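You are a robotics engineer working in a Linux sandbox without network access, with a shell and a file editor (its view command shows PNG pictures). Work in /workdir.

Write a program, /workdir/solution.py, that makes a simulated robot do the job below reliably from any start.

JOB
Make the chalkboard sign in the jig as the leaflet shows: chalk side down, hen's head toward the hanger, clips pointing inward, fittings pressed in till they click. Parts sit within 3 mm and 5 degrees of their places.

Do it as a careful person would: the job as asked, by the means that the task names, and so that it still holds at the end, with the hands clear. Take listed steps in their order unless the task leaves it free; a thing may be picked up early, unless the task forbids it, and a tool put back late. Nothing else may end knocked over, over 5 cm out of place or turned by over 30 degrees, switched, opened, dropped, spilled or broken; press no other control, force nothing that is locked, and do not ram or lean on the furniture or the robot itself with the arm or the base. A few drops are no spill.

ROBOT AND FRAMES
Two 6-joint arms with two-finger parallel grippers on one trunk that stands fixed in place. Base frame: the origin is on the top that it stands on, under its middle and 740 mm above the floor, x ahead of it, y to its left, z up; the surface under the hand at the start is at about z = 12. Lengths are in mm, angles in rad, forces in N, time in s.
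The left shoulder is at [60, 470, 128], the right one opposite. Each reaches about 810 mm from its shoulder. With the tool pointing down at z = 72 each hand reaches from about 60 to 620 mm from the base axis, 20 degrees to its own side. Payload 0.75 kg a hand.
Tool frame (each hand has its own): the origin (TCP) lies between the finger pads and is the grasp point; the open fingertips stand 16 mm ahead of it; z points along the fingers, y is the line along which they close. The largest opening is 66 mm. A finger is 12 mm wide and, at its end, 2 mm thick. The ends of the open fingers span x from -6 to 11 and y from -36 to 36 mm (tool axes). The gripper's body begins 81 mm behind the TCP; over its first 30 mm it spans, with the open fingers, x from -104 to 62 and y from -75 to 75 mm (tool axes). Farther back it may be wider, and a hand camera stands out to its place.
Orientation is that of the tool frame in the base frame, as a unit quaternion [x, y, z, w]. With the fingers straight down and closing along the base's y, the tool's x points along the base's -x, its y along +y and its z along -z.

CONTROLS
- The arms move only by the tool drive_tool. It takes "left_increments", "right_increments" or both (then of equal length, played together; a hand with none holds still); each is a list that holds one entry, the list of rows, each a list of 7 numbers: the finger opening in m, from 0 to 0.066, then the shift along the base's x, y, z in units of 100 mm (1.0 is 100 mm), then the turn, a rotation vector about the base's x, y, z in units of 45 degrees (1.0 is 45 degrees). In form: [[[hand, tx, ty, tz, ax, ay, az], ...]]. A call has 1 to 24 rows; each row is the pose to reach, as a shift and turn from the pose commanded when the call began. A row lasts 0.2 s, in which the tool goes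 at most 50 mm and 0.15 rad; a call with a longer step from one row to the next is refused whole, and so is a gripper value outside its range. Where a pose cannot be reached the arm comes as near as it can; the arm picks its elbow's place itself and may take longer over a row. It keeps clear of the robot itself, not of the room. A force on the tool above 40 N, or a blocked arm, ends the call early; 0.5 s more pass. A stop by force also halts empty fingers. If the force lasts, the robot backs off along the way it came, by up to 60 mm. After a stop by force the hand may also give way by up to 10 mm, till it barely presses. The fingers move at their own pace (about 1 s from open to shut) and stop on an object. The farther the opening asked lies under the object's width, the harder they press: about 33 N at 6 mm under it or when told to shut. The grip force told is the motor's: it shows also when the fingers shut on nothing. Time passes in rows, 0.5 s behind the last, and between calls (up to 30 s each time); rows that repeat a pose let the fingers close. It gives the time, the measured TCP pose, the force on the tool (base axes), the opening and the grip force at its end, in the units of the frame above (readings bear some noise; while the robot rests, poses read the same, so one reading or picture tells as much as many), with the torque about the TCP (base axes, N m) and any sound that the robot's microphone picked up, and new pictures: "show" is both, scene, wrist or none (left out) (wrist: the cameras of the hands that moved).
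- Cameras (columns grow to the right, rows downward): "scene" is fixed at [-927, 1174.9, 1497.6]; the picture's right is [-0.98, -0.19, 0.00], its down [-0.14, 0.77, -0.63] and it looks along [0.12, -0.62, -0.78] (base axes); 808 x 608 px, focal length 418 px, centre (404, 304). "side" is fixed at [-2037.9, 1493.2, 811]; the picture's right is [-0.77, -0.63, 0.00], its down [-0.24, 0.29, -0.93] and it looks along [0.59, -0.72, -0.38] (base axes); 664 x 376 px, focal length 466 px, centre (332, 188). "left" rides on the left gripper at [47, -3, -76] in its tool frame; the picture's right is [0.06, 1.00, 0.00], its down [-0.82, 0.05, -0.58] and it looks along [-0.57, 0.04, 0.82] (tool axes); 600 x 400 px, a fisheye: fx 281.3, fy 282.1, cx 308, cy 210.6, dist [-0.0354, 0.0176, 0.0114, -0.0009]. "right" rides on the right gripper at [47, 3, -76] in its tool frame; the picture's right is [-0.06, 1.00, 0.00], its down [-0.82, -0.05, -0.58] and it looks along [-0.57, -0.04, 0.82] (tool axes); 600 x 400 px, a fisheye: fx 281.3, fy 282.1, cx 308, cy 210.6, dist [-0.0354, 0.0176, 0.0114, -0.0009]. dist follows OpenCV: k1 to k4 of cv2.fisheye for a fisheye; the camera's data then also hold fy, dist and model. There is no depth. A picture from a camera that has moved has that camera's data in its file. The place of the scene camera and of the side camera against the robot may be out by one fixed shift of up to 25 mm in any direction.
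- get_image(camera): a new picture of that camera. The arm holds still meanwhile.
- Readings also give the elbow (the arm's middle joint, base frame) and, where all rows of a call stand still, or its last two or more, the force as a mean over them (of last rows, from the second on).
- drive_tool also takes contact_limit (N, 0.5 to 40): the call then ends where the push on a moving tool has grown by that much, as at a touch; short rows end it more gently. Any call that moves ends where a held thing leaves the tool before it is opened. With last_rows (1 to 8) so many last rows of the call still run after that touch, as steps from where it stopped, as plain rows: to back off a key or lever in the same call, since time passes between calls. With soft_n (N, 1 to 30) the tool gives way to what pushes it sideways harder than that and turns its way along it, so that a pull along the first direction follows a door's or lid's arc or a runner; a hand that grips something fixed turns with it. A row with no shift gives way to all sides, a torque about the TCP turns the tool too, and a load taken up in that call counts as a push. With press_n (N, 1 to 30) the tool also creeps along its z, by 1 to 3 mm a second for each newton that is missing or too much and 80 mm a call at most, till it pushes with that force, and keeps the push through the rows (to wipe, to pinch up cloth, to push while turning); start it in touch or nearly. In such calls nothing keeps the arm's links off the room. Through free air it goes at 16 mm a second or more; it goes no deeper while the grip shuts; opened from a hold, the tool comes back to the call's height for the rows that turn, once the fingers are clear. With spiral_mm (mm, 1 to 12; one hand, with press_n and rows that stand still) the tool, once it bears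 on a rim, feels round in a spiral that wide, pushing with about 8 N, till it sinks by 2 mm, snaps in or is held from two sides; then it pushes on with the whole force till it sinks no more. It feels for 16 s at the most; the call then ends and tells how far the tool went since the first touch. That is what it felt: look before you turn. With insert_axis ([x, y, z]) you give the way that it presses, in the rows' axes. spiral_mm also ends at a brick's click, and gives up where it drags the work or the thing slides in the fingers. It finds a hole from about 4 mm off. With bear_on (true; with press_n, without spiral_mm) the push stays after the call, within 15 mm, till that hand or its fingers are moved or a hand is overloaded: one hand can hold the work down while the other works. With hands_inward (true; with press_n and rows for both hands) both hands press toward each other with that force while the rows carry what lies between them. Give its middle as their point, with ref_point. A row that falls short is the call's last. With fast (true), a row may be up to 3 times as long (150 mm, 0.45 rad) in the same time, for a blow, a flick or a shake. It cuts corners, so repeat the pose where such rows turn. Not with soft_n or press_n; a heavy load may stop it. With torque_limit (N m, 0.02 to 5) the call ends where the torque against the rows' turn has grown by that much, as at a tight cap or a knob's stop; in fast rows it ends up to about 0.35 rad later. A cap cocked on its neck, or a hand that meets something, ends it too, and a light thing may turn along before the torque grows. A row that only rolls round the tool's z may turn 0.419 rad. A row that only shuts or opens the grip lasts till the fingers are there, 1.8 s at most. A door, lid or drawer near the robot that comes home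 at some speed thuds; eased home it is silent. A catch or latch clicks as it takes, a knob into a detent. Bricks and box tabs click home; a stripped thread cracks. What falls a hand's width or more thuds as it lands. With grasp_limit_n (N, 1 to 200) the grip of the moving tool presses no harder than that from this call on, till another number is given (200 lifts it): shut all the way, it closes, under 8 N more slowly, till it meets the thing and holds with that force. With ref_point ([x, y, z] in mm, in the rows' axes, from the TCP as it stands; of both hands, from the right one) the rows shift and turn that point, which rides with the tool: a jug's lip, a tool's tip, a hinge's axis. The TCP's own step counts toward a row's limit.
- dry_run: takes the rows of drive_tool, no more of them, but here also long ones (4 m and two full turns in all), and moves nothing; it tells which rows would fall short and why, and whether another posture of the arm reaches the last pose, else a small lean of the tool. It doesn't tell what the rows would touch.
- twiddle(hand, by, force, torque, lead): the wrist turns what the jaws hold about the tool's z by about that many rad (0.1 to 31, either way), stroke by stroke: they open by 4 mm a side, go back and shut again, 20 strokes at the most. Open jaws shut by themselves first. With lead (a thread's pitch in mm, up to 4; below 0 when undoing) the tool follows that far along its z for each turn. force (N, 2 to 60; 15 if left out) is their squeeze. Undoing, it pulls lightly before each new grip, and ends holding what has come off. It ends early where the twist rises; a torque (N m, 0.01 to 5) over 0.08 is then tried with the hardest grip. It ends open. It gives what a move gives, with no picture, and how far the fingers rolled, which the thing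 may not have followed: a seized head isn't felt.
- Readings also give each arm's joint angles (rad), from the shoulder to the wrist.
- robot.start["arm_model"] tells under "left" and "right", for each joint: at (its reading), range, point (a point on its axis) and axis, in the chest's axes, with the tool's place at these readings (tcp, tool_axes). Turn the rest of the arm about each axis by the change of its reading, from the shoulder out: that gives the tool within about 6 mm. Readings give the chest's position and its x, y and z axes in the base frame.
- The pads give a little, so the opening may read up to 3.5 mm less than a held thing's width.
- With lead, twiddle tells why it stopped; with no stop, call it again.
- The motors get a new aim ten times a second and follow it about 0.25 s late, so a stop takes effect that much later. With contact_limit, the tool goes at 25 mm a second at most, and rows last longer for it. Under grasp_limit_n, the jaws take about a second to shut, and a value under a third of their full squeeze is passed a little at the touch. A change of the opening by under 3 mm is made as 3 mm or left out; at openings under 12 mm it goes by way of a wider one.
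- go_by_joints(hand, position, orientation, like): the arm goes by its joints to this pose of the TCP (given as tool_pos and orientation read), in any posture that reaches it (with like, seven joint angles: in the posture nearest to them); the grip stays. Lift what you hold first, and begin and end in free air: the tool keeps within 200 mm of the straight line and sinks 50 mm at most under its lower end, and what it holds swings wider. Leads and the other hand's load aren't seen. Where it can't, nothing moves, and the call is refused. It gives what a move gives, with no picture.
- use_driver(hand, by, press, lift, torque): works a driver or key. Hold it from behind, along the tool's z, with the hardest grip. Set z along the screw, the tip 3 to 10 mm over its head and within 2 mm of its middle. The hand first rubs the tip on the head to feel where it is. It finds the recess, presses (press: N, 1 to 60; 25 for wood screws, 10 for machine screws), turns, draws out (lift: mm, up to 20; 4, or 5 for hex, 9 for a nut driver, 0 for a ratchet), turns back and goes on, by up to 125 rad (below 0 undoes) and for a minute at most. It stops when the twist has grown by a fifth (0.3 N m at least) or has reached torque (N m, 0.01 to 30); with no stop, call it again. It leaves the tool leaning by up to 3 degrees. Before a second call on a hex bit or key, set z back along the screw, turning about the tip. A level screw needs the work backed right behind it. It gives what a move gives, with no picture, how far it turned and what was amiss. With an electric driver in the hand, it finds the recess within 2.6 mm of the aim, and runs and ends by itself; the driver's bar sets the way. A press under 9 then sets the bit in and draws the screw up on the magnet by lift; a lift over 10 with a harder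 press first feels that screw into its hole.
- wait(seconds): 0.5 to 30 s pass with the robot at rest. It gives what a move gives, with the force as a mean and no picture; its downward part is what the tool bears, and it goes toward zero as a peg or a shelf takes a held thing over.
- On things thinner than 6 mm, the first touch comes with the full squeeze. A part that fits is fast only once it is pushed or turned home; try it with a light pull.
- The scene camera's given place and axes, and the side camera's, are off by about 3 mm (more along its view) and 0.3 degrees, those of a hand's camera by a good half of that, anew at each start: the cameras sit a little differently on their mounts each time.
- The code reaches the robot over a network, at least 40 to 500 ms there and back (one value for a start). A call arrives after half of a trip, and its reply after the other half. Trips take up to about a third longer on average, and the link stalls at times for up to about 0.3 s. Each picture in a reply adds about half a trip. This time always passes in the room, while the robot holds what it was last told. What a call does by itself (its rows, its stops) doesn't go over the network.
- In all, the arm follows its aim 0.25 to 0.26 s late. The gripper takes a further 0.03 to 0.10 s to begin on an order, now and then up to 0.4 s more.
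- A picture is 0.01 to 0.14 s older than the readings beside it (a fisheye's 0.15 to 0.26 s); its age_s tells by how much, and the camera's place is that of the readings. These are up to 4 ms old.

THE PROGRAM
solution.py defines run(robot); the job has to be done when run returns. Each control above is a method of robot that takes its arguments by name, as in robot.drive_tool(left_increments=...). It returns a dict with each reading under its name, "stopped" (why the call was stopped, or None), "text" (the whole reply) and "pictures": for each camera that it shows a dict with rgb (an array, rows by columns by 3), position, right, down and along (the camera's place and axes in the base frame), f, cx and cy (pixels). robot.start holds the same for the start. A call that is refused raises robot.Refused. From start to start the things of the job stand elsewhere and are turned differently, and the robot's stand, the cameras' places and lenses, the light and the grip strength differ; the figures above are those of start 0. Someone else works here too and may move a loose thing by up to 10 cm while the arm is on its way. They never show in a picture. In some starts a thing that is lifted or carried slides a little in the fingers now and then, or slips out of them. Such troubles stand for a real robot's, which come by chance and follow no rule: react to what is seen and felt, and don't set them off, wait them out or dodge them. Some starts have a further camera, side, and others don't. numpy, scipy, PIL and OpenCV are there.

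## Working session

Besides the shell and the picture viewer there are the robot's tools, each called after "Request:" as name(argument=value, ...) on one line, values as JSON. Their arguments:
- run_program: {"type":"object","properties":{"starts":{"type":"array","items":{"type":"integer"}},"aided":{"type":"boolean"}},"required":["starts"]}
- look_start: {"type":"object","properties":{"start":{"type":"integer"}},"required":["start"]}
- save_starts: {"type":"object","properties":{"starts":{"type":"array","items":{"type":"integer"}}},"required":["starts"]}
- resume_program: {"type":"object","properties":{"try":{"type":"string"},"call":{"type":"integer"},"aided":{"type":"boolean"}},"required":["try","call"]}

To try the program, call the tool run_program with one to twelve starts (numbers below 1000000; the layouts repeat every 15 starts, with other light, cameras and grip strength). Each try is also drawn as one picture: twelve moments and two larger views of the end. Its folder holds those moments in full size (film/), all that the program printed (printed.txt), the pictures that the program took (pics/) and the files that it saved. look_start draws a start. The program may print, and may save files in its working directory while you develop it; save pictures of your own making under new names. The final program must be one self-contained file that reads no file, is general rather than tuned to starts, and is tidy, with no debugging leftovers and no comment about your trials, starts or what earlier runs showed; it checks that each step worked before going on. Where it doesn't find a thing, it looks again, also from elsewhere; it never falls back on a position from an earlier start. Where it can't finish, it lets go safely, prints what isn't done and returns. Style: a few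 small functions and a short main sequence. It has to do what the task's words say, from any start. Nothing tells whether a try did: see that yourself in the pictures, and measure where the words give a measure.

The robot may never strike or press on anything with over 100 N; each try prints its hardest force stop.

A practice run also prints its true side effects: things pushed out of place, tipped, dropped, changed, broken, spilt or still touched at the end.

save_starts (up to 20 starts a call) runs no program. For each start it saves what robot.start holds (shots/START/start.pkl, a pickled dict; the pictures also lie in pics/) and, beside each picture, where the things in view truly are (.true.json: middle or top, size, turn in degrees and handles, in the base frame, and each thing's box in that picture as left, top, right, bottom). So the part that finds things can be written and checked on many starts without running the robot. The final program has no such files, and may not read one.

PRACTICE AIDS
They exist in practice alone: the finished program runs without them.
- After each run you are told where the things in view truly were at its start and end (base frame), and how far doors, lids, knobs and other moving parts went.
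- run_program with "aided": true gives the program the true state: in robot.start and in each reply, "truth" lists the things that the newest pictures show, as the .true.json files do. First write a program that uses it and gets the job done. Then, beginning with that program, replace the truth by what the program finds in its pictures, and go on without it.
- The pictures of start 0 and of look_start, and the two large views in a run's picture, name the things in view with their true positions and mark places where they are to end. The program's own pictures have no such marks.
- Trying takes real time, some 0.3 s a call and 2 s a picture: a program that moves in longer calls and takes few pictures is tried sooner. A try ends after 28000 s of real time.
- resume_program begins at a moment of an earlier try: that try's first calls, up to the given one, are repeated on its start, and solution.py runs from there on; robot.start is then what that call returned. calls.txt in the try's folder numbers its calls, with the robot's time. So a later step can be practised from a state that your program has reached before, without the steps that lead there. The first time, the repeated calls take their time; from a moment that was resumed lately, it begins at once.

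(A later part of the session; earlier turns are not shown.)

```bash
cd /workdir && grep -v -E "settle|take|gripped" runs/020_start1/dbg.txt | sed 's/ [0-9]*s\/[0-9]*\]/]/; s/  */ /g' | cut -c1-170; ls runs/020_start1/*.pkl
```

```text
[0] (0.02 0.11)
[0] plan long rail 1.70 1.60 0 2 0 37.80 0.00 lean (0.00 0.00) <[264.8 31.6 12. ] [-89.6 0. 0. ]>
[11] hold [0.11 0.5 0.54 0.76 0.2 0.02] 0.87
[32] laid [ 0.08 2.01 -0.48 -0. -0. -0. ] (2.70 -6.40 14.20)
[35] plan long rail 1.74 1.60 0 1 0 37.80 0.00 lean (10.00 10.00) <[436.2 32.9 12. ] [90.4 0. 0. ]>
[47] hold [-0.48 -0.45 0.94 0.8 -0. 0.04] 0.70
[64] laid [ 0.07 1.09 -0.14 0. -0. 0. ] (2.70 -2.40 10.00)
[67] plan hanger rail 1.70 1.60 0 1 0 37.80 0.00 lean (0.00 0.00) <[349.6 147.9 12. ] [-179.6 0. 0. ]>
[80] hold [ 0.1 -0.02 0.57 0.13 -0.07 0.02] 0.73
[90] laid [-0.39 -0.21 -0.56 0. -0. -0. ] (0.10 1.00 13.80)
[93] plan short rail 2.28 1.60 0 1 0 37.80 0.00 lean (35.00 35.00) <[351.4 -83.5 12. ] [0.4 0. 0. ]>
[105] hold [-0.37 1.02 1.02 0.22 0.35 0.09] 0.75
[129] laid [-1.64 -0.27 -1.04 0. 0. -0. ] (-2.20 12.70 8.50)
[138] examine joiner <[ 437.6 -445.7 9.9] [174.9 0.6 -0.6]> 0.65
[138] plan joiner 2.49 1.80 3 8 1 38 0.19 lean (0.82 0.00) <[267.4 -82.4 34. ] [-44.6 0. 0. ]>
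[147] hold [ 0.2 -1.25 0.96 -0.06 -0.12 -0.36] 0.64
[147] holes [-2.5 -0.5 0. ] [-2.25 0.5 0. ] [0.18 0.69]
[154] above [-2.72 0.41 12.39 0.11 0.01 0.2 ] (5.90 11.20 -0.40) 37.00
[155] 1 [-2.79 -0.18 8.89 0.15 -0.1 -0.06] (0.90 2.00 4.50) 37.00
[156] 2 [-2.61 -0.15 8.12 0.6 -0.28 -0.07] (0.20 1.50 14.20) 37.00
[157] 8 [-2.22 0.25 7.94 0.95 -0.51 0.04] (0.70 1.60 20.40) 37.00
[158] 18 [-1.26 1.08 7.04 1.04 -0.72 0.04] (-2.80 -5.50 23.30) 37.00
[159] 27 [-2.44 -0.39 -3.11 -0.01 -0.05 0.17] (5.10 8.30 25.00) 36.80
[160] 33 [-2.45 -0.55 -3.1 0.1 -0.01 0.02] (3.90 9.00 31.50) 36.80
[168] examine joiner <[ 604. -334.5 9. ] [88.3 2.3 -6. ]> 0.67
[168] plan joiner 2.23 1.51 1 6 1 38 0.19 lean (6.38 0.00) <[435.4 -81.1 34. ] [45.4 0. 0. ]>
[180] hold [-0.43 -1.18 0.41 -0.81 0.43 0.77] 0.69
[180] holes [-1. -0.25 0. ] [0.5 2.25 0. ] [0.92 0.78]
[187] above [-1.33 0.42 12.69 -0.5 0.56 0.81] (-9.00 -8.90 -2.80) 37.10
[188] 1 [ 0.87 2.46 11.46 -0.03 -0.12 1.06] (3.00 1.70 3.10) 37.10
[189] 2 [ 1.11 2.52 8.49 0.18 -0.2 1.05] (6.50 5.70 9.90) 37.00
[190] 8 [ 1.58 2.84 7.44 0.49 -0.68 0.43] (7.10 5.70 16.80) 37.00
[191] 18 [ 1.62 2.7 7.27 0.7 -0.77 0.27] (0.50 0.40 23.80) 37.00
[192] 27 [ 1.96 0.06 -2.83 -0.03 -0.12 -0.21] (0.40 -0.20 21.40) 37.00
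[193] 33 [ 1.76 -0.24 -2.83 -0.03 -0.12 -0.21] (-2.00 -2.80 25.40) 37.00
[200] examine joiner <[185. -18.6 9.3] [-18.2 -0.3 -1.3]> 0.63
[200] plan joiner 2.19 1.50 0 4 0 38 0.19 lean (1.32 0.00) <[433.7 146.9 34. ] [-44.6 0. 0. ]>
[213] hold [-0.3 0.17 0.36 -0.12 0.53 0.28] 0.48
[213] holes [-0.25 -0.25 0. ] [0.5 1. 0. ] [1.26 1.34]
[216] above [-0.01 0.58 13.29 -0.2 -0. 2.25] (1.90 -2.30 1.30) 37.00
[217] 1 [ 0.64 0.46 9.87 -0.25 -0.15 2.25] (0.20 0.30 2.00) 37.00
[218] 2 [-0.27 -0. 5.45 -0.41 -0.36 2.14] (2.40 -1.70 4.00) 37.00
[219] 8 [-1.16 -0.48 -0.91 -0.12 0.06 0.35] (3.80 -4.60 8.90) 37.00
[220] NOTE heard: snap
[220] 18 [-0.8 -0.3 -2.22 -0.18 -0.09 0.24] (6.30 -6.40 17.80) 37.00
[230] examine joiner <[ 431.6 -223. 9.7] [158.2 0.1 0.3]> 0.63
[230] plan joiner 3.00 2.04 1 2 1 13 0.69 lean (30.13 30.00) <[265.7 145.6 34. ] [-134.6 0. 0. ]>
[240] hold [-1.1 0.22 0.28 0.1 -0. -0.01] 0.67
[240] holes [-4. -4. 0.] [-4. -4. 0.] [0. 0.]
[246] above [-0.47 -0.26 12.97 -0.07 0.03 -0.22] (-2.30 -12.50 -1.40) 12.40
[247] 1 [-0.89 1.23 12.45 0.21 -0.01 0.19] (-0.30 3.60 3.80) 12.40
[248] 2 [-1.19 0.95 7.87 0.34 -0.1 0.35] (0.00 6.80 5.80) 12.40
[249] 8 [ 0.8 -0.5 -0.73 -0.05 0.2 -0.15] (-0.70 -3.20 5.10) 12.40
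[250] 18 [ 0.68 -0.86 -1.4 0.21 0.31 -0.3 ] (2.60 5.70 16.00) 12.40
[251] NOTE heard: snap
[251] 27 [ 0.26 -1.07 -2.31 0.14 0.4 -0.19] (2.80 7.70 22.60) 12.40
runs/020_start1/log.pkl
runs/020_start1/n132.pkl
runs/020_start1/n163.pkl
runs/020_start1/n196.pkl
runs/020_start1/n223.pkl
runs/020_start1/n254.pkl
runs/020_start1/n35.pkl
runs/020_start1/n67.pkl
runs/020_start1/n93.pkl
```

```bash
cd /workdir && ls && ls src dev runs && wc -l src/* && cat src/a_geometry.py src/b_parts.py src/c_room.py
```

```text
dev
pics
runs
shots
solution.py
src
start0
tools_list.py
v
dev:
__pycache__
base0.py
base1.py
build.py
cal0.py
calfit.py
fake.py
geo.py
geofit.py
harness.py
jigfit.py
kin.py
main.py
mont.py
ortho.py
shape.py
t1.py
t10.py
t11.py
t12.py
t13.py
t14.py
t15.py
t2.py
t3.py
t4.py
t5.py
t6.py
t7.py
t8.py
t9.py

runs:
002_start0
003_start0
004_start0
004_start1
004_start8
005_start0
006_start0
007_start0
007_start3
007_start8
008_start1
008_start11
008_start12
008_start14
008_start2
008_start3
008_start4
008_start5
008_start6
008_start7
008_start8
008_start9
009_start0
010_start1
011_start1
012_start1
013_start1
014_start1
015_start1
016_start1
017_start1
018_start1
019_start1
020_start1

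src:
a_geometry.py
b_parts.py
c_room.py
d_camera.py
e_arm.py
f_survey.py
g_fittings.py
h_grips.py
i_handling.py
  117 src/a_geometry.py
   86 src/b_parts.py
   28 src/c_room.py
  167 src/d_camera.py
  219 src/e_arm.py
  210 src/f_survey.py
  131 src/g_fittings.py
   95 src/h_grips.py
  123 src/i_handling.py
 1176 total
"""Assembles the framed chalkboard sign in its jig. Lengths are in mm, angles in rad, poses 4 x 4 matrices."""
from functools import cache
from itertools import chain, islice, product

import cv2
import numpy as np
from numpy.linalg import inv, norm
from scipy.optimize import least_squares
from scipy.spatial import ConvexHull
from scipy.spatial.transform import Rotation

X, Y, Z = np.eye(3)
DEG = np.pi / 180


class Trouble(Exception):
    """A step did not work out."""


# ---------------------------------------------------------------- geometry

def pose(shift=(0, 0, 0), turn=(0, 0, 0)):
    """The pose, or the array of poses, with this position and rotation vector."""
    shift, turn = np.broadcast_arrays(np.asarray(shift, float), np.asarray(turn, float))
    out = np.zeros(shift.shape[:-1] + (4, 4))
    out[..., :3, :3] = Rotation.from_rotvec(turn.reshape(-1, 3).copy()).as_matrix().reshape(shift.shape + (3,))
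    out[..., :3, 3], out[..., 3, 3] = shift, 1
    return out


def spin(axis, angle):
    return pose(turn=np.multiply.outer(angle, axis))


def gap(start, end):
    """The shift and the rotation vector, in the outer axes, that lead from one pose to another."""
    turn = end[..., :3, :3] @ np.swapaxes(start[..., :3, :3], -1, -2)
    turn = Rotation.from_matrix(turn.reshape(-1, 3, 3)).as_rotvec().reshape(turn.shape[:-1])
    return np.concatenate([end[..., :3, 3] - start[..., :3, 3], turn], -1)


def moved(start, step):
    """The inverse of gap."""
    out = pose(turn=step[..., 3:]) @ start
    out[..., :3, 3] = start[..., :3, 3] + step[..., :3]
    return out


def carry(frame, points):
    """Points given in a frame, or in each of an array of frames, in the outer axes."""
    origin = frame[:3, 3] if frame.ndim == 2 else frame[..., None, :3, 3]
    return points @ np.swapaxes(frame[..., :3, :3], -1, -2) + origin


def unit(vectors):
    return vectors / (norm(vectors, axis=-1, keepdims=True) + 1e-12)


def box(xs, ys, zs):
    return np.array(list(product(xs, ys, zs)), float)


def ring(x, y, radius, z, count=12):
    angles = np.arange(count) * 2 * np.pi / count
    return np.c_[x + radius * np.cos(angles), y + radius * np.sin(angles), np.full(count, z)]


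class Shape:
    """A union of convex solids, with points sampled along their edges."""

    def __init__(self, solids, step):
        self.solids, self.planes, rows = solids, [], []
        for number, corners in enumerate(solids):
            hull = ConvexHull(corners)
            self.planes.append(np.unique(hull.equations.round(6), axis=0))
            for (face, corner), other in np.ndenumerate(hull.neighbors):
                normals = hull.equations[[face, other], :3]
                if other > face and normals[0] @ normals[1] < 0.9999:
                    a, b = corners[np.delete(hull.simplices[face], corner)]
                    count = max(1, round(norm(b - a) / step))
                    rows += [np.r_[a + (b - a) * (i + 0.5) / count, unit(b - a), normals.ravel(), number]
                             for i in range(count)]
        rows = np.array(rows)
        self.points, self.tangents, self.normals = rows[:, :3], rows[:, 3:6], rows[:, 6:12].reshape(-1, 2, 3)
        self.clouds = [np.vstack([corners, self.points[rows[:, 12] == n]]) for n, corners in enumerate(solids)]
        self.seams = np.any([self.holds(self.points + np.dot(mix, self.normals)) for mix in ((0.3, -0.1), (-0.1, 0.3))], 0)
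        self.middle = (self.points.min(0) + self.points.max(0)) / 2
        self.radius = norm(self.points - self.middle, axis=1).max()

    def hit(self, eye, rays):
        """After how many of its lengths each ray meets the shape."""
        first = np.full(len(rays), np.inf)
        for planes in self.planes:
            slope = rays @ planes[:, :3].T + 1e-12
            reach = -(planes[:, :3] @ eye + planes[:, 3]) / slope
            enter, leave = np.where(slope < 0, reach, 0).max(1), np.where(slope > 0, reach, np.inf).min(1)
            first = np.where(enter < leave, np.minimum(enter, first), first)
        return first

    def edges(self, eye):
        """The edge points that an eye sees, the outward way across each, and which lie on the outline."""
        sight = unit(eye - self.points)
        facing = np.einsum('nij,nj->ni', self.normals, sight)
        border = facing.prod(1) < 0
        crease = (facing.min(1) > 0.25) & (self.normals.prod(1).sum(1) < 0.6)
        chosen = np.flatnonzero(border | crease)
        points, outward = self.points[chosen], unit(self.normals[chosen].sum(1))
        across = unit(np.cross(self.tangents[chosen], sight[chosen]))
        across *= np.where((across * outward).sum(1) < 0, -1, 1)[:, None]
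        outline = border[chosen] & np.isinf(self.hit(eye, points + 0.3 * across - eye))
        seen = outline | (~self.seams[chosen] & (self.hit(eye, points + 0.3 * outward - eye) >= 1))
        return points[seen], across[seen], outline[seen]

    def holds(self, points):
        return np.any([(points @ p[:, :3].T + p[:, 3]).max(1) < 0 for p in self.planes], 0)


# ---------------------------------------------------------------- the kit and the bench

PLATE_TOP, RAIL_TOP = 12, 34


def jig_blocks():
    def block(x, y, dx, dy, height):
        top = PLATE_TOP + height
        return np.vstack([box((x - dx, x + dx), (y - dy, y + dy), (PLATE_TOP, top - 2.6)),
                          box((x - dx + 2.1, x + dx - 2.1), (y - dy + 2.1, y + dy - 2.1), [top])])
    corner = (111.6, 109.6, 6.3, 19.7, 10.5), (79.7, 141.5, 19.7, 6.3, 10.5), (56.3, 86.2, 9.8, 9.8, 14.2)
    return [block(a * x, b * y, *size) for a, b in product((1, -1), repeat=2) for x, y, *size in corner]


def rail_solids(half):
    profiles = [(0, 22), (31.7, 22), (31.7, 4), (26, 0), (4, 0), (0, 4)], [(31.7, 17.5), (37.8, 17.5), (37.8, 8.5), (31.7, 4)]
    return [np.array([(end * (half - d), d - 19, z) for d, z in profile for end in (1, -1)]) for profile in profiles]


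def pin(x):
    return np.vstack([ring(x, 0, 3, 0), ring(x, 0, 3, -8), ring(x, 0, 1.85, -10)])


def joiner_solids():
    return [solid for end in (1, -1) for solid in (
        np.vstack([box([0], (-5.5, 5.5), (0, 11)), box([19 * end], (-8.5, 8.5), (0, 11))]), pin(12 * end))]


def clip_solids():
    tongue = np.vstack([box((-5.5, 5.5), [8], (0, 3)), ring(0, 18.5, 5.5, 0), ring(0, 18.5, 5.5, 3)])
    return [box((-7, 7), (-8, 8), (0, 13)), tongue, pin(0)]


def hanger_solids():
    ends = [solid for end in (1, -1) for solid in (box((14.5 * end, 26.9 * end), (-5.9, 5.9), (0, 11)), pin(21 * end))]
    return ends + [box((-14.5, 14.5), (-4.5, 4.5), (8.4, 11))]


class Kind:
    """What a sort of thing looks like."""

    def __init__(self, name, solids, colours, step=6):
        self.name, self.shape, self.colours = name, Shape(solids, step), colours.split()
        self.colour = self.colours[0]


ANY_COLOUR = ' paper wood warm red brass dark black'
BLOCKS = Kind('jig', jig_blocks(), 'green dark black', 4)
PLATE = Kind('jig plate', [box((-118, 118), (-148, 148), (0, PLATE_TOP))], 'wood warm paper')
TRAY = Kind('tray', [box((-85, 85), (-125, 125), (0, 16))], 'wood warm')
STAND = Kind('stand', [box((-20, 20), (-110, 110), (0, 26))], 'wood warm red brass')
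RACK = Kind('rack', [box((-40, 40), (-105, 105), (0, 20)), box((-28, 56), (-90, 90), (20, 148))], 'warm' + ANY_COLOUR)
POST = Kind('post', [box((-25, 25), (-25, 25), (0, 26)), box((-10, 10), (-10, 10), (0, 160))], 'wood' + ANY_COLOUR)
LEAFLET = Kind('leaflet', [np.vstack([box((0, 20), (-210, 210), [0]), box((124, 127), (-210, 210), [265])]),
                           box((3, 193), (-210, 210), (0, 2))], 'paper' + ANY_COLOUR)
NEIGHBOURS = Kind('other work places', [box((-300, 450), (570, 900), (0, 70)), box((80, 450), (560, 900), (0, 270)),
                                        box((-150, 450), (-1100, -710), (0, 60)),
                                        box((180, 450), (-1100, -665), (0, 270))], ANY_COLOUR, 20)
BOARD = Kind('chalkboard', [box((-72, 72), (-102, 102), (-2, 2))], 'black' + ANY_COLOUR)
LONG_RAIL = Kind('long rail', rail_solids(134.5), 'red warm black', 4)
SHORT_RAIL = Kind('short rail', rail_solids(104.5), 'red warm black', 4)
HANGER_RAIL = Kind('hanger rail', rail_solids(104.5), 'red warm black', 4)
JOINER = Kind('joiner', joiner_solids(), 'wood', 1.5)
CLIP = Kind('clip', clip_solids(), 'dark', 1.5)
HANGER = Kind('hanger', hanger_solids(), 'brass', 1.5)
TRUNK = Kind('trunk', [np.vstack([ring(0, 0, r, 0), ring(0, 0, r, top)]) for r, top in ((48, 90), (33, 900))], 'dark black')
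ARM_BASE = Kind('arm base', [np.vstack([ring(0, 0, r, 0), ring(0, 0, r, top)]) for r, top in ((110, 12), (100, 190))], 'dark black')
SEATS = {kind: [pose((x, y, z), turn * DEG * Z) for x, y, turn in seats] for kind, z, seats in (
    (LONG_RAIL, PLATE_TOP, [(-85.7, 0, -90), (85.7, 0, 90)]),
    (HANGER_RAIL, PLATE_TOP, [(0, 115.7, 180)]),
    (SHORT_RAIL, PLATE_TOP, [(0, -115.7, 0)]),
    (JOINER, RAIL_TOP, [(84 * a, 114 * b, -45 * a * b) for a, b in product((1, -1), repeat=2)]),
    (BOARD, RAIL_TOP - 2.5, [(0, 0, 0)]),
    (CLIP, RAIL_TOP, [(84.3 * a, 52 * b, 90 * a) for a, b in product((1, -1), repeat=2)]),
    (HANGER, RAIL_TOP, [(0, 121.1, 0)]))}


class Thing:
    def __init__(self, kind, place):
        self.kind, self.place = kind, place

    @property
    def middle(self):
        return carry(self.place, self.kind.shape.middle)


# ---------------------------------------------------------------- what is in the way

class Relief:
    """Height maps of the things on the table, grown by several margins."""
    MARGINS = 1, 3, 7, 13, 22
    CORNER, SIZE = np.array([-250, -950]), (1150, 1900)

    def __init__(self, things):
        slabs = []
        for thing in things:
            for cloud in thing.kind.shape.clouds:
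                points = carry(thing.place, cloud)
                for top in np.arange(points[:, 2].max(), points[:, 2].min(), -20):
                    cells = points[points[:, 2] > top - 26, :2] - self.CORNER
                    slabs.append((top, cv2.convexHull(np.rint(cells[:, ::-1]).astype(np.int32))))
        self.maps = np.empty((len(self.MARGINS),) + self.SIZE, np.int16)
        for heights, margin in zip(self.maps, self.MARGINS):
            heights[:] = margin if margin > 3 else 0
            for top, outline in sorted(slabs, key=lambda slab: slab[0]):
                cv2.fillConvexPoly(heights, outline, top + margin)
                cv2.polylines(heights, [outline], True, top + margin, 2 * margin)

    def over(self, points, level):
        """How far the lowest of the points lies over one of the maps."""
        cells = np.clip(np.rint(points[..., :2] - self.CORNER), 0, np.subtract(self.SIZE, 1)).astype(int)
        return (points[..., 2] - self.maps[level][cells[..., 0], cells[..., 1]]).min(-1)
```

```bash
cd /workdir && cat src/d_camera.py src/e_arm.py
```

```text
# ---------------------------------------------------------------- pictures

FAR = 5000


class Lens:
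    """A fisheye lens."""

    def __init__(self, picture):
        self.focal, self.centre = np.array([picture['f'], picture['fy']]), np.array([picture['cx'], picture['cy']])
        self.angles = np.linspace(0, 2, 2000)
        self.radii = self.angles * np.polyval([*picture['dist'][::-1], 1], self.angles ** 2)
        self.all_rays = self.rays(np.dstack(np.indices(picture['rgb'].shape[:2])[::-1]))

    def project(self, points):
        across = np.hypot(points[..., 0], points[..., 1]) + 1e-9
        radius = np.interp(np.arctan2(across, points[..., 2]), self.angles, self.radii)
        return points[..., :2] * (radius / across)[..., None] * self.focal + self.centre

    def rays(self, pixels):
        flat = (pixels - self.centre) / self.focal
        angle = np.interp(norm(flat, axis=-1, keepdims=True), self.radii, self.angles)
        return np.concatenate([unit(flat) * np.sin(angle), np.cos(angle)], -1)


def sample(image, pixels):
    """An image's values at a two-dimensional array of pixels."""
    return cv2.remap(image, pixels.astype(np.float32), None, cv2.INTER_LINEAR).astype(np.float32)


def ramp(value, zero, one):
    return np.clip((value - zero) / (one - zero), 0, 1)


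def grown(mask, pixels):
    return cv2.dilate(mask.astype(np.uint8), cv2.getStructuringElement(cv2.MORPH_ELLIPSE, (2 * pixels + 1,) * 2)) > 0


def material(name, rgb, grey):
    """How well each pixel suits a material, from 0 to 1; grey is the bare table's colour."""
    red, green, blue = (np.log(rgb + np.float32(5)) - np.log(grey + 5, dtype=np.float32)).transpose(2, 0, 1)
    redness, yellowness = red - green, green - blue
    warm, brass = ramp(redness + yellowness, 0.1, 0.3), ramp(yellowness, 0.36, 0.52)
    reddish = ramp(redness - yellowness, -0.04, 0.04)
    if name == 'dark':
        around = cv2.resize(cv2.medianBlur(rgb[::4, ::4, 2].copy(), 25), rgb.shape[1::-1])
        return ramp((rgb[..., 2] + 5.0) / (around + 5.0), 0.85, 0.6) * (1 - warm)
    if name == 'paper':
        return cv2.morphologyEx(ramp(blue, 0.1, 0.3) * (1 - warm), cv2.MORPH_CLOSE, np.ones((9, 9)))
    if name == 'finger':
        return ramp(rgb.max(2).astype(np.float32), 110, 70)
    return {'green': ramp(redness, -0.1, -0.25), 'black': ramp(np.maximum(red, blue), -0.2, -0.55), 'warm': warm,
            'wood': warm * (1 - reddish) * (1 - brass), 'red': ramp(redness, 0.05, 0.13) * reddish, 'brass': brass * (1 - reddish)}[name]


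class View:
    """A picture from a hand camera."""

    def __init__(self, arm, picture):
        self.arm, self.lens, self.opening = arm, arm.lens, arm.width
        told = pose(picture['position'])
        told[:3, :3] = np.c_[picture['right'], picture['down'], picture['along']]
        self.joints = solve(inv(arm.shoulder) @ told @ inv(arm.mount))[0]
        self.camera = arm.tool(self.joints) @ arm.camera
        self.rgb = cv2.GaussianBlur(picture['rgb'], (0, 0), 0.7)
        fingers = self.cover(finger_solids(self.opening), arm.tool(self.joints))
        self.free = ~grown(fingers, 4) & (self.lens.all_rays[..., 2] > 0.52)
        self.colours, self.traces, self.depth = {}, {}, np.full(self.free.shape, FAR, np.uint16)

    def project(self, points):
        return self.lens.project(carry(inv(self.camera), points))

    def onto(self, pixels, height):
        """Where these pixels lie on a level plane."""
        rays = self.lens.rays(pixels) @ self.camera[:3, :3].T
        return self.camera[:3, 3] + rays * (height - self.camera[2, 3]) / np.minimum(rays[..., 2:], -1e-3)

    def cover(self, clouds, place):
        """The pixels covered by convex clouds of points."""
        mask = np.zeros(self.rgb.shape[:2], np.uint8)
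        for cloud in clouds:
            pixels = np.rint(16 * self.project(carry(place, cloud))).astype(np.int32)
            cv2.fillConvexPoly(mask, cv2.convexHull(pixels), 1, shift=4)
        return mask > 0

    def colour(self, name):
        if name not in self.colours:
            self.colours[name] = np.uint8(255 * material(name, self.rgb, self.arm.grey))
        return self.colours[name]

    def blobs(self, name, least):
        _, _, stats, middles = cv2.connectedComponentsWithStats(np.uint8((self.colour(name) > 128) & self.free))
        return middles[1:][stats[1:, cv2.CC_STAT_AREA] >= least]

    def trace(self, thing):
        """The numbers of the pixels that a thing covers, and how far off it is at each."""
        key = thing.kind, thing.place.tobytes()
        if key not in self.traces:
            local, shape = inv(thing.place) @ self.camera, thing.kind.shape
            spots = np.flatnonzero(self.cover(shape.clouds, thing.place) & self.free)
            reach = shape.hit(local[:3, 3], self.lens.all_rays.reshape(-1, 3)[spots] @ local[:3, :3].T)
            self.traces[key] = np.int32(spots), np.uint16(np.minimum(reach, FAR))
        return self.traces[key]

    def expect(self, things, colour=None):
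        """Notes how far off the known things are, and gives the pixels where they account for a colour."""
        self.depth[:] = FAR
        alike = np.zeros_like(self.free)
        for thing in things:
            spots, reach = self.trace(thing)
            nearer = reach < self.depth.ravel()[spots]
            alike.put(spots[nearer], colour in thing.kind.colours)
            self.depth.put(spots[nearer], reach[nearer])
        return grown(alike, 2)

    def unhidden(self, points, pixels, slack):
        return sample(self.depth, pixels) + slack > norm(points - self.camera[:3, 3], axis=-1)

    def signs(self, colour, things):
        """For each pixel: 1 where it shows a colour that no known thing accounts for, -1 where not, 0 if in doubt."""
        signs = (self.colour(colour) / np.float32(127.5) - 1) * self.free
        signs[self.expect(things, colour) & (signs > -0.8)] = 0
        return signs

    def votes(self, points, colour, things):
        pixels = self.project(points)
        return sample(self.signs(colour, things), pixels) * self.unhidden(points, pixels, 6)


def match_edges(kind, place, view, reach, usable):
    """For the edge points of a thing: the point, the edge found near it in the picture, its normal, its weight."""
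    points, across, outline = kind.shape.edges((inv(place) @ view.camera)[:3, 3])
    pixels = view.project(carry(place, points))
    normals = unit(view.project(carry(place, points + 0.2 * across)) - pixels)
    steps = np.arange(-reach - 2, reach + 2.01, 0.5)
    lines = pixels[:, None] + normals[:, None] * steps[:, None]
    rgb, colour = sample(view.rgb, lines), sample(view.colour(kind.colour), lines) / 255
    shown = sample(usable.view(np.uint8), lines)[:, 4:-4] > 0
    contrast = norm(rgb[:, 4:-2] - rgb[:, 2:-4], axis=2)
    before, peak, after = contrast[:, :-2], contrast[:, 1:-1], contrast[:, 2:]
    suits = colour[:, :-8] * np.where(outline[:, None], 1 - 0.6 * colour[:, 8:], 0.5 * colour[:, 8:])
    merit = peak / (peak + 12) * (peak > 5) * (peak >= before) * (peak >= after) * suits * shown
    best = np.arange(len(points)), (merit * np.exp(-0.5 * (steps[4:-4] / reach) ** 2)).argmax(1)
    offset = steps[4:-4][best[1]] + 0.25 * (before - after)[best] / np.minimum((before + after - 2 * peak)[best], -1e-3)
    found = pixels + normals * np.clip(offset, -reach, reach)[:, None]
    keep = shown[:, len(steps) // 2 - 4] & np.ravel(view.unhidden(carry(place, points), pixels[None], 3))
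    return points[keep], found[keep], normals[keep], merit[best][keep]


def fit(kind, guess, views, spread, reaches=(6, 4, 2.5, 1.5), usable=None):
    """Draws a guessed pose onto the edges in the views. Gives the pose, the share of edges met and its information."""
    place, prior = guess, np.diag(1 / np.square(spread))
    nudges = np.vstack([np.zeros(6), 1e-4 * np.eye(6)])
    for reach in reaches:
        matches = [match_edges(kind, place, view, reach, usable(view) if usable else view.free) for view in views]
        merit = np.concatenate([match[3] for match in matches])
        for _ in range(4):
            near = moved(place, nudges)
            errors = np.hstack([((view.project(carry(near, points)) - found) * normals).sum(-1)
                                for view, (points, found, normals, _) in zip(views, matches)])
            slopes = (errors[1:] - errors[0]) / 1e-4
            weighted = slopes * merit / (1 + (4 * errors[0] / reach) ** 2)
            information = weighted @ slopes.T
            place = moved(place, -np.linalg.solve(information + prior, weighted @ errors[0] + prior @ gap(guess, place)))
    return place, np.sum((merit > 0.08) * np.exp(-errors[0] ** 2)) / (len(merit) + 10), information


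# ---------------------------------------------------------------- the arms

LINKS = pose([(0, 0, 0), (0, 0, 0), (59.55, 0, 300), (0, 0, 200), (0, 0, 100), (0, 0, 200)])
AXES = Z, Y, Y, Z, Y, Z
LOWEST, HIGHEST = np.array([[-2.2, -1.2, 0.66, -2.7, 0.3, -2.92], [2.2, 1.15, 2.75, 2.7, 2.05, 2.92]])
PLAY = np.array([2.5, 9, 3.2, 0.7, 1, 0.7]) / 1000
STIFFNESS = np.array([75, 280, 245, 45, 120, 25]) * 1000
DOWN = spin(Y, np.pi)
FINGERTIP = np.array([3, 0, 16])
FINGER = np.array([(-72, -26, 19, 4, 26), (-50, -27, 25, 4, 28), (-30, -23, 17, 3, 22),
                   (-12, -11.9, 13.7, 2.8, 14), (16, -1.8, 8.2, 0, 1.75)])
HAND = np.vstack([box((-30, -6, 17), np.linspace(-76, 76, 11), (-73, -95)), box((40, 62), (-18, 0, 18), (-73, -92)),
                  box(np.linspace(-115, -45, 6), (-22, 0, 22), (-97, -135)),
                  *(ring(0, 0, 40, z, 8) for z in range(-225, -105, 23))])
SLEEVE = np.vstack([ring(0, 0, 35, z, 6) for z in range(0, 300, 25)])
MOUNTS = {'left': pose((46.45, -2.7, -75.2), (-0.4905, -0.4617, 1.4587)),
          'right': pose((46.5, 2.6, -76.6), (-0.469, -0.498, 1.5747))}


def frames(joints):
    """The poses of an arm's links from its shoulder."""
    out = [np.eye(4)]
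    for number, (link, axis) in enumerate(zip(LINKS, AXES)):
        out.append(out[-1] @ link @ spin(axis, joints[..., number]))
    return out[1:]


def solve(tool):
    """The joint angles for a pose of the tool from the shoulder, and whether the arm is long enough."""
    upper, crook = np.hypot(300, 59.55), np.arctan2(59.55, 300)
    x, y, z = np.moveaxis(tool[..., :3, 3] - 200 * tool[..., :3, 2], -1, 0)
    cosine = (x * x + y * y + z * z - upper ** 2 - 300 ** 2) / (600 * upper)
    waist, bend = np.arctan2(y, x), np.arccos(np.clip(cosine, -1, 1))
    lean = np.arctan2(np.hypot(x, y), z) - np.arctan2(300 * np.sin(bend), upper + 300 * np.cos(bend))
    wrist = spin(Y, -lean - bend) @ spin(Z, -waist) @ tool
    return np.stack([waist, lean - crook, bend + crook, np.arctan2(wrist[..., 1, 2], wrist[..., 0, 2]),
                     np.arccos(np.clip(wrist[..., 2, 2], -1, 1)),
                     np.arctan2(wrist[..., 2, 1], -wrist[..., 2, 0])], -1), cosine < 1


def finger_points(opening, depths):
    """Points round both fingers at these depths along the tool, as [finger, point, xyz]."""
    out = []
    for z in depths:
        x0, x1, y0, y1 = (np.interp(z, FINGER[:, 0], column) for column in FINGER.T[1:])
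        out += [box(np.linspace(x0, x1, 3), (opening / 2 + y0, opening / 2 + y1), [z])]
    return np.vstack(out) * np.array([[(1, 1, 1)], [(1, -1, 1)]])


def finger_solids(opening):
    depths = np.r_[np.linspace(-72, -12, 9), 2, 16]
    return [solid for pair in zip(depths, depths[1:]) for solid in finger_points(opening, pair)]


class Arm:
    """One arm. Its poses are true ones: the errors of its readings are fitted and taken out."""
    ERROR_SIZES = np.r_[0.008, 0.008, 0.015, 0.05, 0.05, 0.05, 8, 8, 8, 0.015, 0.015, 0.015, 2, 2, 4, 0.005, 0.005, 0.005]

    def __init__(self, cell, name, side):
        self.cell, self.name, self.side = cell, name, side
        self.shoulder, self.mount = pose((60, 470 * side, 128)), MOUNTS[name]
        self.lens, self.grey = Lens(cell.readings['pictures'][name]), np.full(3, 120)
        self.lag, self.strain, self.opening, self.load, self.hold = np.zeros(6), 0, 66, None, None
        self.set_errors(np.zeros(18))

    def set_errors(self, errors):
        self.errors, scaled = errors, errors * self.ERROR_SIZES
        self.offsets, self.base, self.camera = scaled[:6], moved(self.shoulder, scaled[6:12]), moved(self.mount, scaled[12:])

    def read(self, what):
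        return self.cell.readings[f'{self.name}_{what}']

    @property
    def width(self):
        return self.read('gripper_width')

    @property
    def joints(self):
        told = pose(self.read('tool_pos'), Rotation.from_quat(self.read('orientation')).as_rotvec())
        return solve(inv(self.shoulder) @ told)[0]

    def tool(self, joints=None):
        return self.base @ frames((self.joints if joints is None else joints) + self.offsets)[-1]

    def reach(self, tools):
        """The joint readings at these poses, and which of them are well within the arm's range."""
        joints = solve(inv(self.base) @ tools)[0] - self.offsets
        return joints, np.all((joints > LOWEST) & (joints < HIGHEST), -1)

    def room(self, joints, relief, opening, load=None):
        """How freely the arm stands at each of these postures: 0 not at all, 1 barely, 2 well, 3 amply."""
        links = frames(joints + self.offsets)
        tips = finger_points(opening, (16, 11, 6, 0, -8, -18)).reshape(-1, 3)
        tips = carry(self.base @ links[5], tips if load is None else np.vstack([tips, load]))
        hand = np.vstack([HAND, *finger_points(opening, (-30, -44, -58))])
        body = np.concatenate([carry(self.base @ links[5], hand), carry(self.base @ links[2], SLEEVE),
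                               carry(self.base @ links[1], SLEEVE[42:])], -2)
        return sum((relief.over(tips, level) > 0) & (relief.over(body, level + 2) > 0) for level in range(3))

    def play(self, path, strains=None):
        """Drives through postures, a row each, leading every joint by as much as its friction holds it back."""
        for first in range(0, len(path), 24):
            last = self.joints
            start, aims = frames(last + self.lag + self.strain)[-1], []
            for joints in path[first:first + 24]:
                self.lag = np.where(abs(joints - last) > 0.0015, np.sign(joints - last) * PLAY, self.lag)
                aims.append(joints + self.lag)
                last = joints
            aims = np.array(aims) + (0 if strains is None else strains)
            stopped = self.drive(gap(start, frames(aims)[-1]) / np.repeat([100, 45 * DEG], 3))
            self.strain = 0 if strains is None or stopped else aims[-1] - self.lag - self.joints
            if stopped:
                return False
        return True

    def drive(self, steps, **options):
        """One call of the robot's drive; gives why it stopped early, if it did."""
        rows = np.c_[np.full(len(steps), self.opening / 1000), steps].tolist()
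        self.cell.readings = self.cell.robot.drive_tool(**{f'{self.name}_increments': [rows]}, **options)
        self.cell.heard += self.cell.readings['text']
        return self.cell.readings['stopped']

    def paced(self, path, stride):
        """Thins a dense path of postures to rows of at most this length."""
        tools = self.tool(path)
        steps = gap(tools[:-1], tools[1:])
        rows = np.r_[0, np.maximum(norm(steps[:, :3], axis=1) / stride, norm(steps[:, 3:], axis=1) / 0.1).cumsum()]
        marks = np.linspace(0, rows[-1], int(rows[-1]) + 2)[1:]
        return np.array([np.interp(np.r_[marks, marks[-1]], rows, joint) for joint in path.T]).T

    def glide(self, goal, stride=12):
        """Moves the tool along a straight line; tells whether it got there unhindered."""
        start = self.tool()
        line = moved(start, np.linspace(0, 1, 20)[:, None] * gap(start, goal))
        return self.play(self.paced(self.reach(line)[0], stride))

    def settle(self, goal, stride=12, within=0.8):
        """Glides to a pose and takes out what the soft joints leave over."""
        self.glide(goal, stride)
        for _ in range(6):
            error = gap(self.tool(), goal)
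            if norm(error[3:]) < 0.9 * DEG:
                if norm(error[:3]) < within:
                    break
                error[3:] = 0
            self.glide(moved(self.tool(), error))
            within += 0.1
        debug('settle', _, gap(self.tool(), goal)[:3], gap(self.tool(), goal)[3:] / DEG)

    def push(self, goal, force):
        """Moves toward a pose against what is in the way, with the soft joints set to bear straight down by a force."""
        start, end = self.joints, self.reach(goal)[0]
        tips = carry(frames(end + np.vstack([np.zeros(6), 1e-4 * np.eye(6)]))[-1], FINGERTIP[None])[:, 0, 2]
        strain = -force * (tips[1:] - tips[0]) / 1e-4 / STIFFNESS
        shares = np.minimum(np.arange(1, 8) / 5, 1)[:, None]
        return self.play(start + shares * (end - start), self.strain + shares * (strain - self.strain))

    def relax(self):
        self.push(self.tool(), 0)

    def raised(self, joints, height):
        tool = pose(height * Z) @ frames(joints)[-1]
        wrist = tool[:3, 3] - 200 * tool[:3, 2]
        tool[:2, 3] -= unit(wrist[:2]) * max(0, norm(wrist[:2]) - np.sqrt(max(1e4, 588 ** 2 - wrist[2] ** 2)))
        return np.clip(solve(tool)[0], LOWEST - 0.05, HIGHEST + 0.05) if height else joints

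    def travel(self, goal):
        """Moves the tool to a pose by the shortest of several ways that keeps clear of everything."""
        relief, start, end = self.cell.relief(self.load), self.joints, self.reach(goal)[0]
        load = carry(self.hold, self.load.kind.shape.points[::5]) if self.load else None
        lifts, home = (0, 30, 70, 130, 200, 280), self.reach(self.rest)[0]
        ways = [np.array([start, self.raised(start, a), self.raised(end, b), end]) for a, b in product(lifts, lifts)]
        ways += [np.insert(way, 2, np.c_[way[1:3, 0], [home[1:5]] * 2, way[1:3, 5]], 0) for way in ways]
        best, best_lack = None, np.inf
        for way in sorted(ways, key=lambda way: norm(np.diff(way, axis=0) * (5, 5, 4, 2, 2, 0.5), axis=1).sum()):
            path = self.paced(np.vstack([np.linspace(a, b, 30) for a, b in zip(way, way[1:])]), 8)
            lack = np.array([1000, 10, 1, 0])[self.room(path, relief, self.width, load)].sum()
            if lack < best_lack:
                best, best_lack = np.vstack([start, path]), lack
            if lack == 0:
                break
        if not self.play(self.paced(best, 26)):
            raise Trouble(f'the {self.name} arm was stopped on its way')

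    @property
    def rest(self):
        return pose((330, 500 * self.side, 250)) @ DOWN

    def grip(self, opening, **options):
        self.opening = opening
        self.drive(np.zeros((2, 6)), **options)

    def look(self):
        return View(self, self.cell.robot.get_image(camera=self.name)['pictures'][self.name])


class Cell:
    """The robot and all that is known of its table."""

    def __init__(self, robot):
        self.robot, self.readings, self.heard = robot, robot.start, ''
        self.arms = Arm(self, 'left', 1), Arm(self, 'right', -1)
        self.things = [Thing(TRUNK, pose())] + [Thing(ARM_BASE, pose((60, 470 * arm.side, 0))) for arm in self.arms]
        self.jig, self.views = None, []

    def others(self, thing):
        return [other for other in self.things if other is not thing]

    def relief(self, without=None):
        return Relief(self.others(without))

    def use(self, arm):
        """Takes the other arm out of this one's way."""
        for other in self.arms:
            if other is not arm and not other.load and norm(gap(other.tool(), other.rest)[:3]) > 40:
                other.travel(other.rest)
        return arm
```

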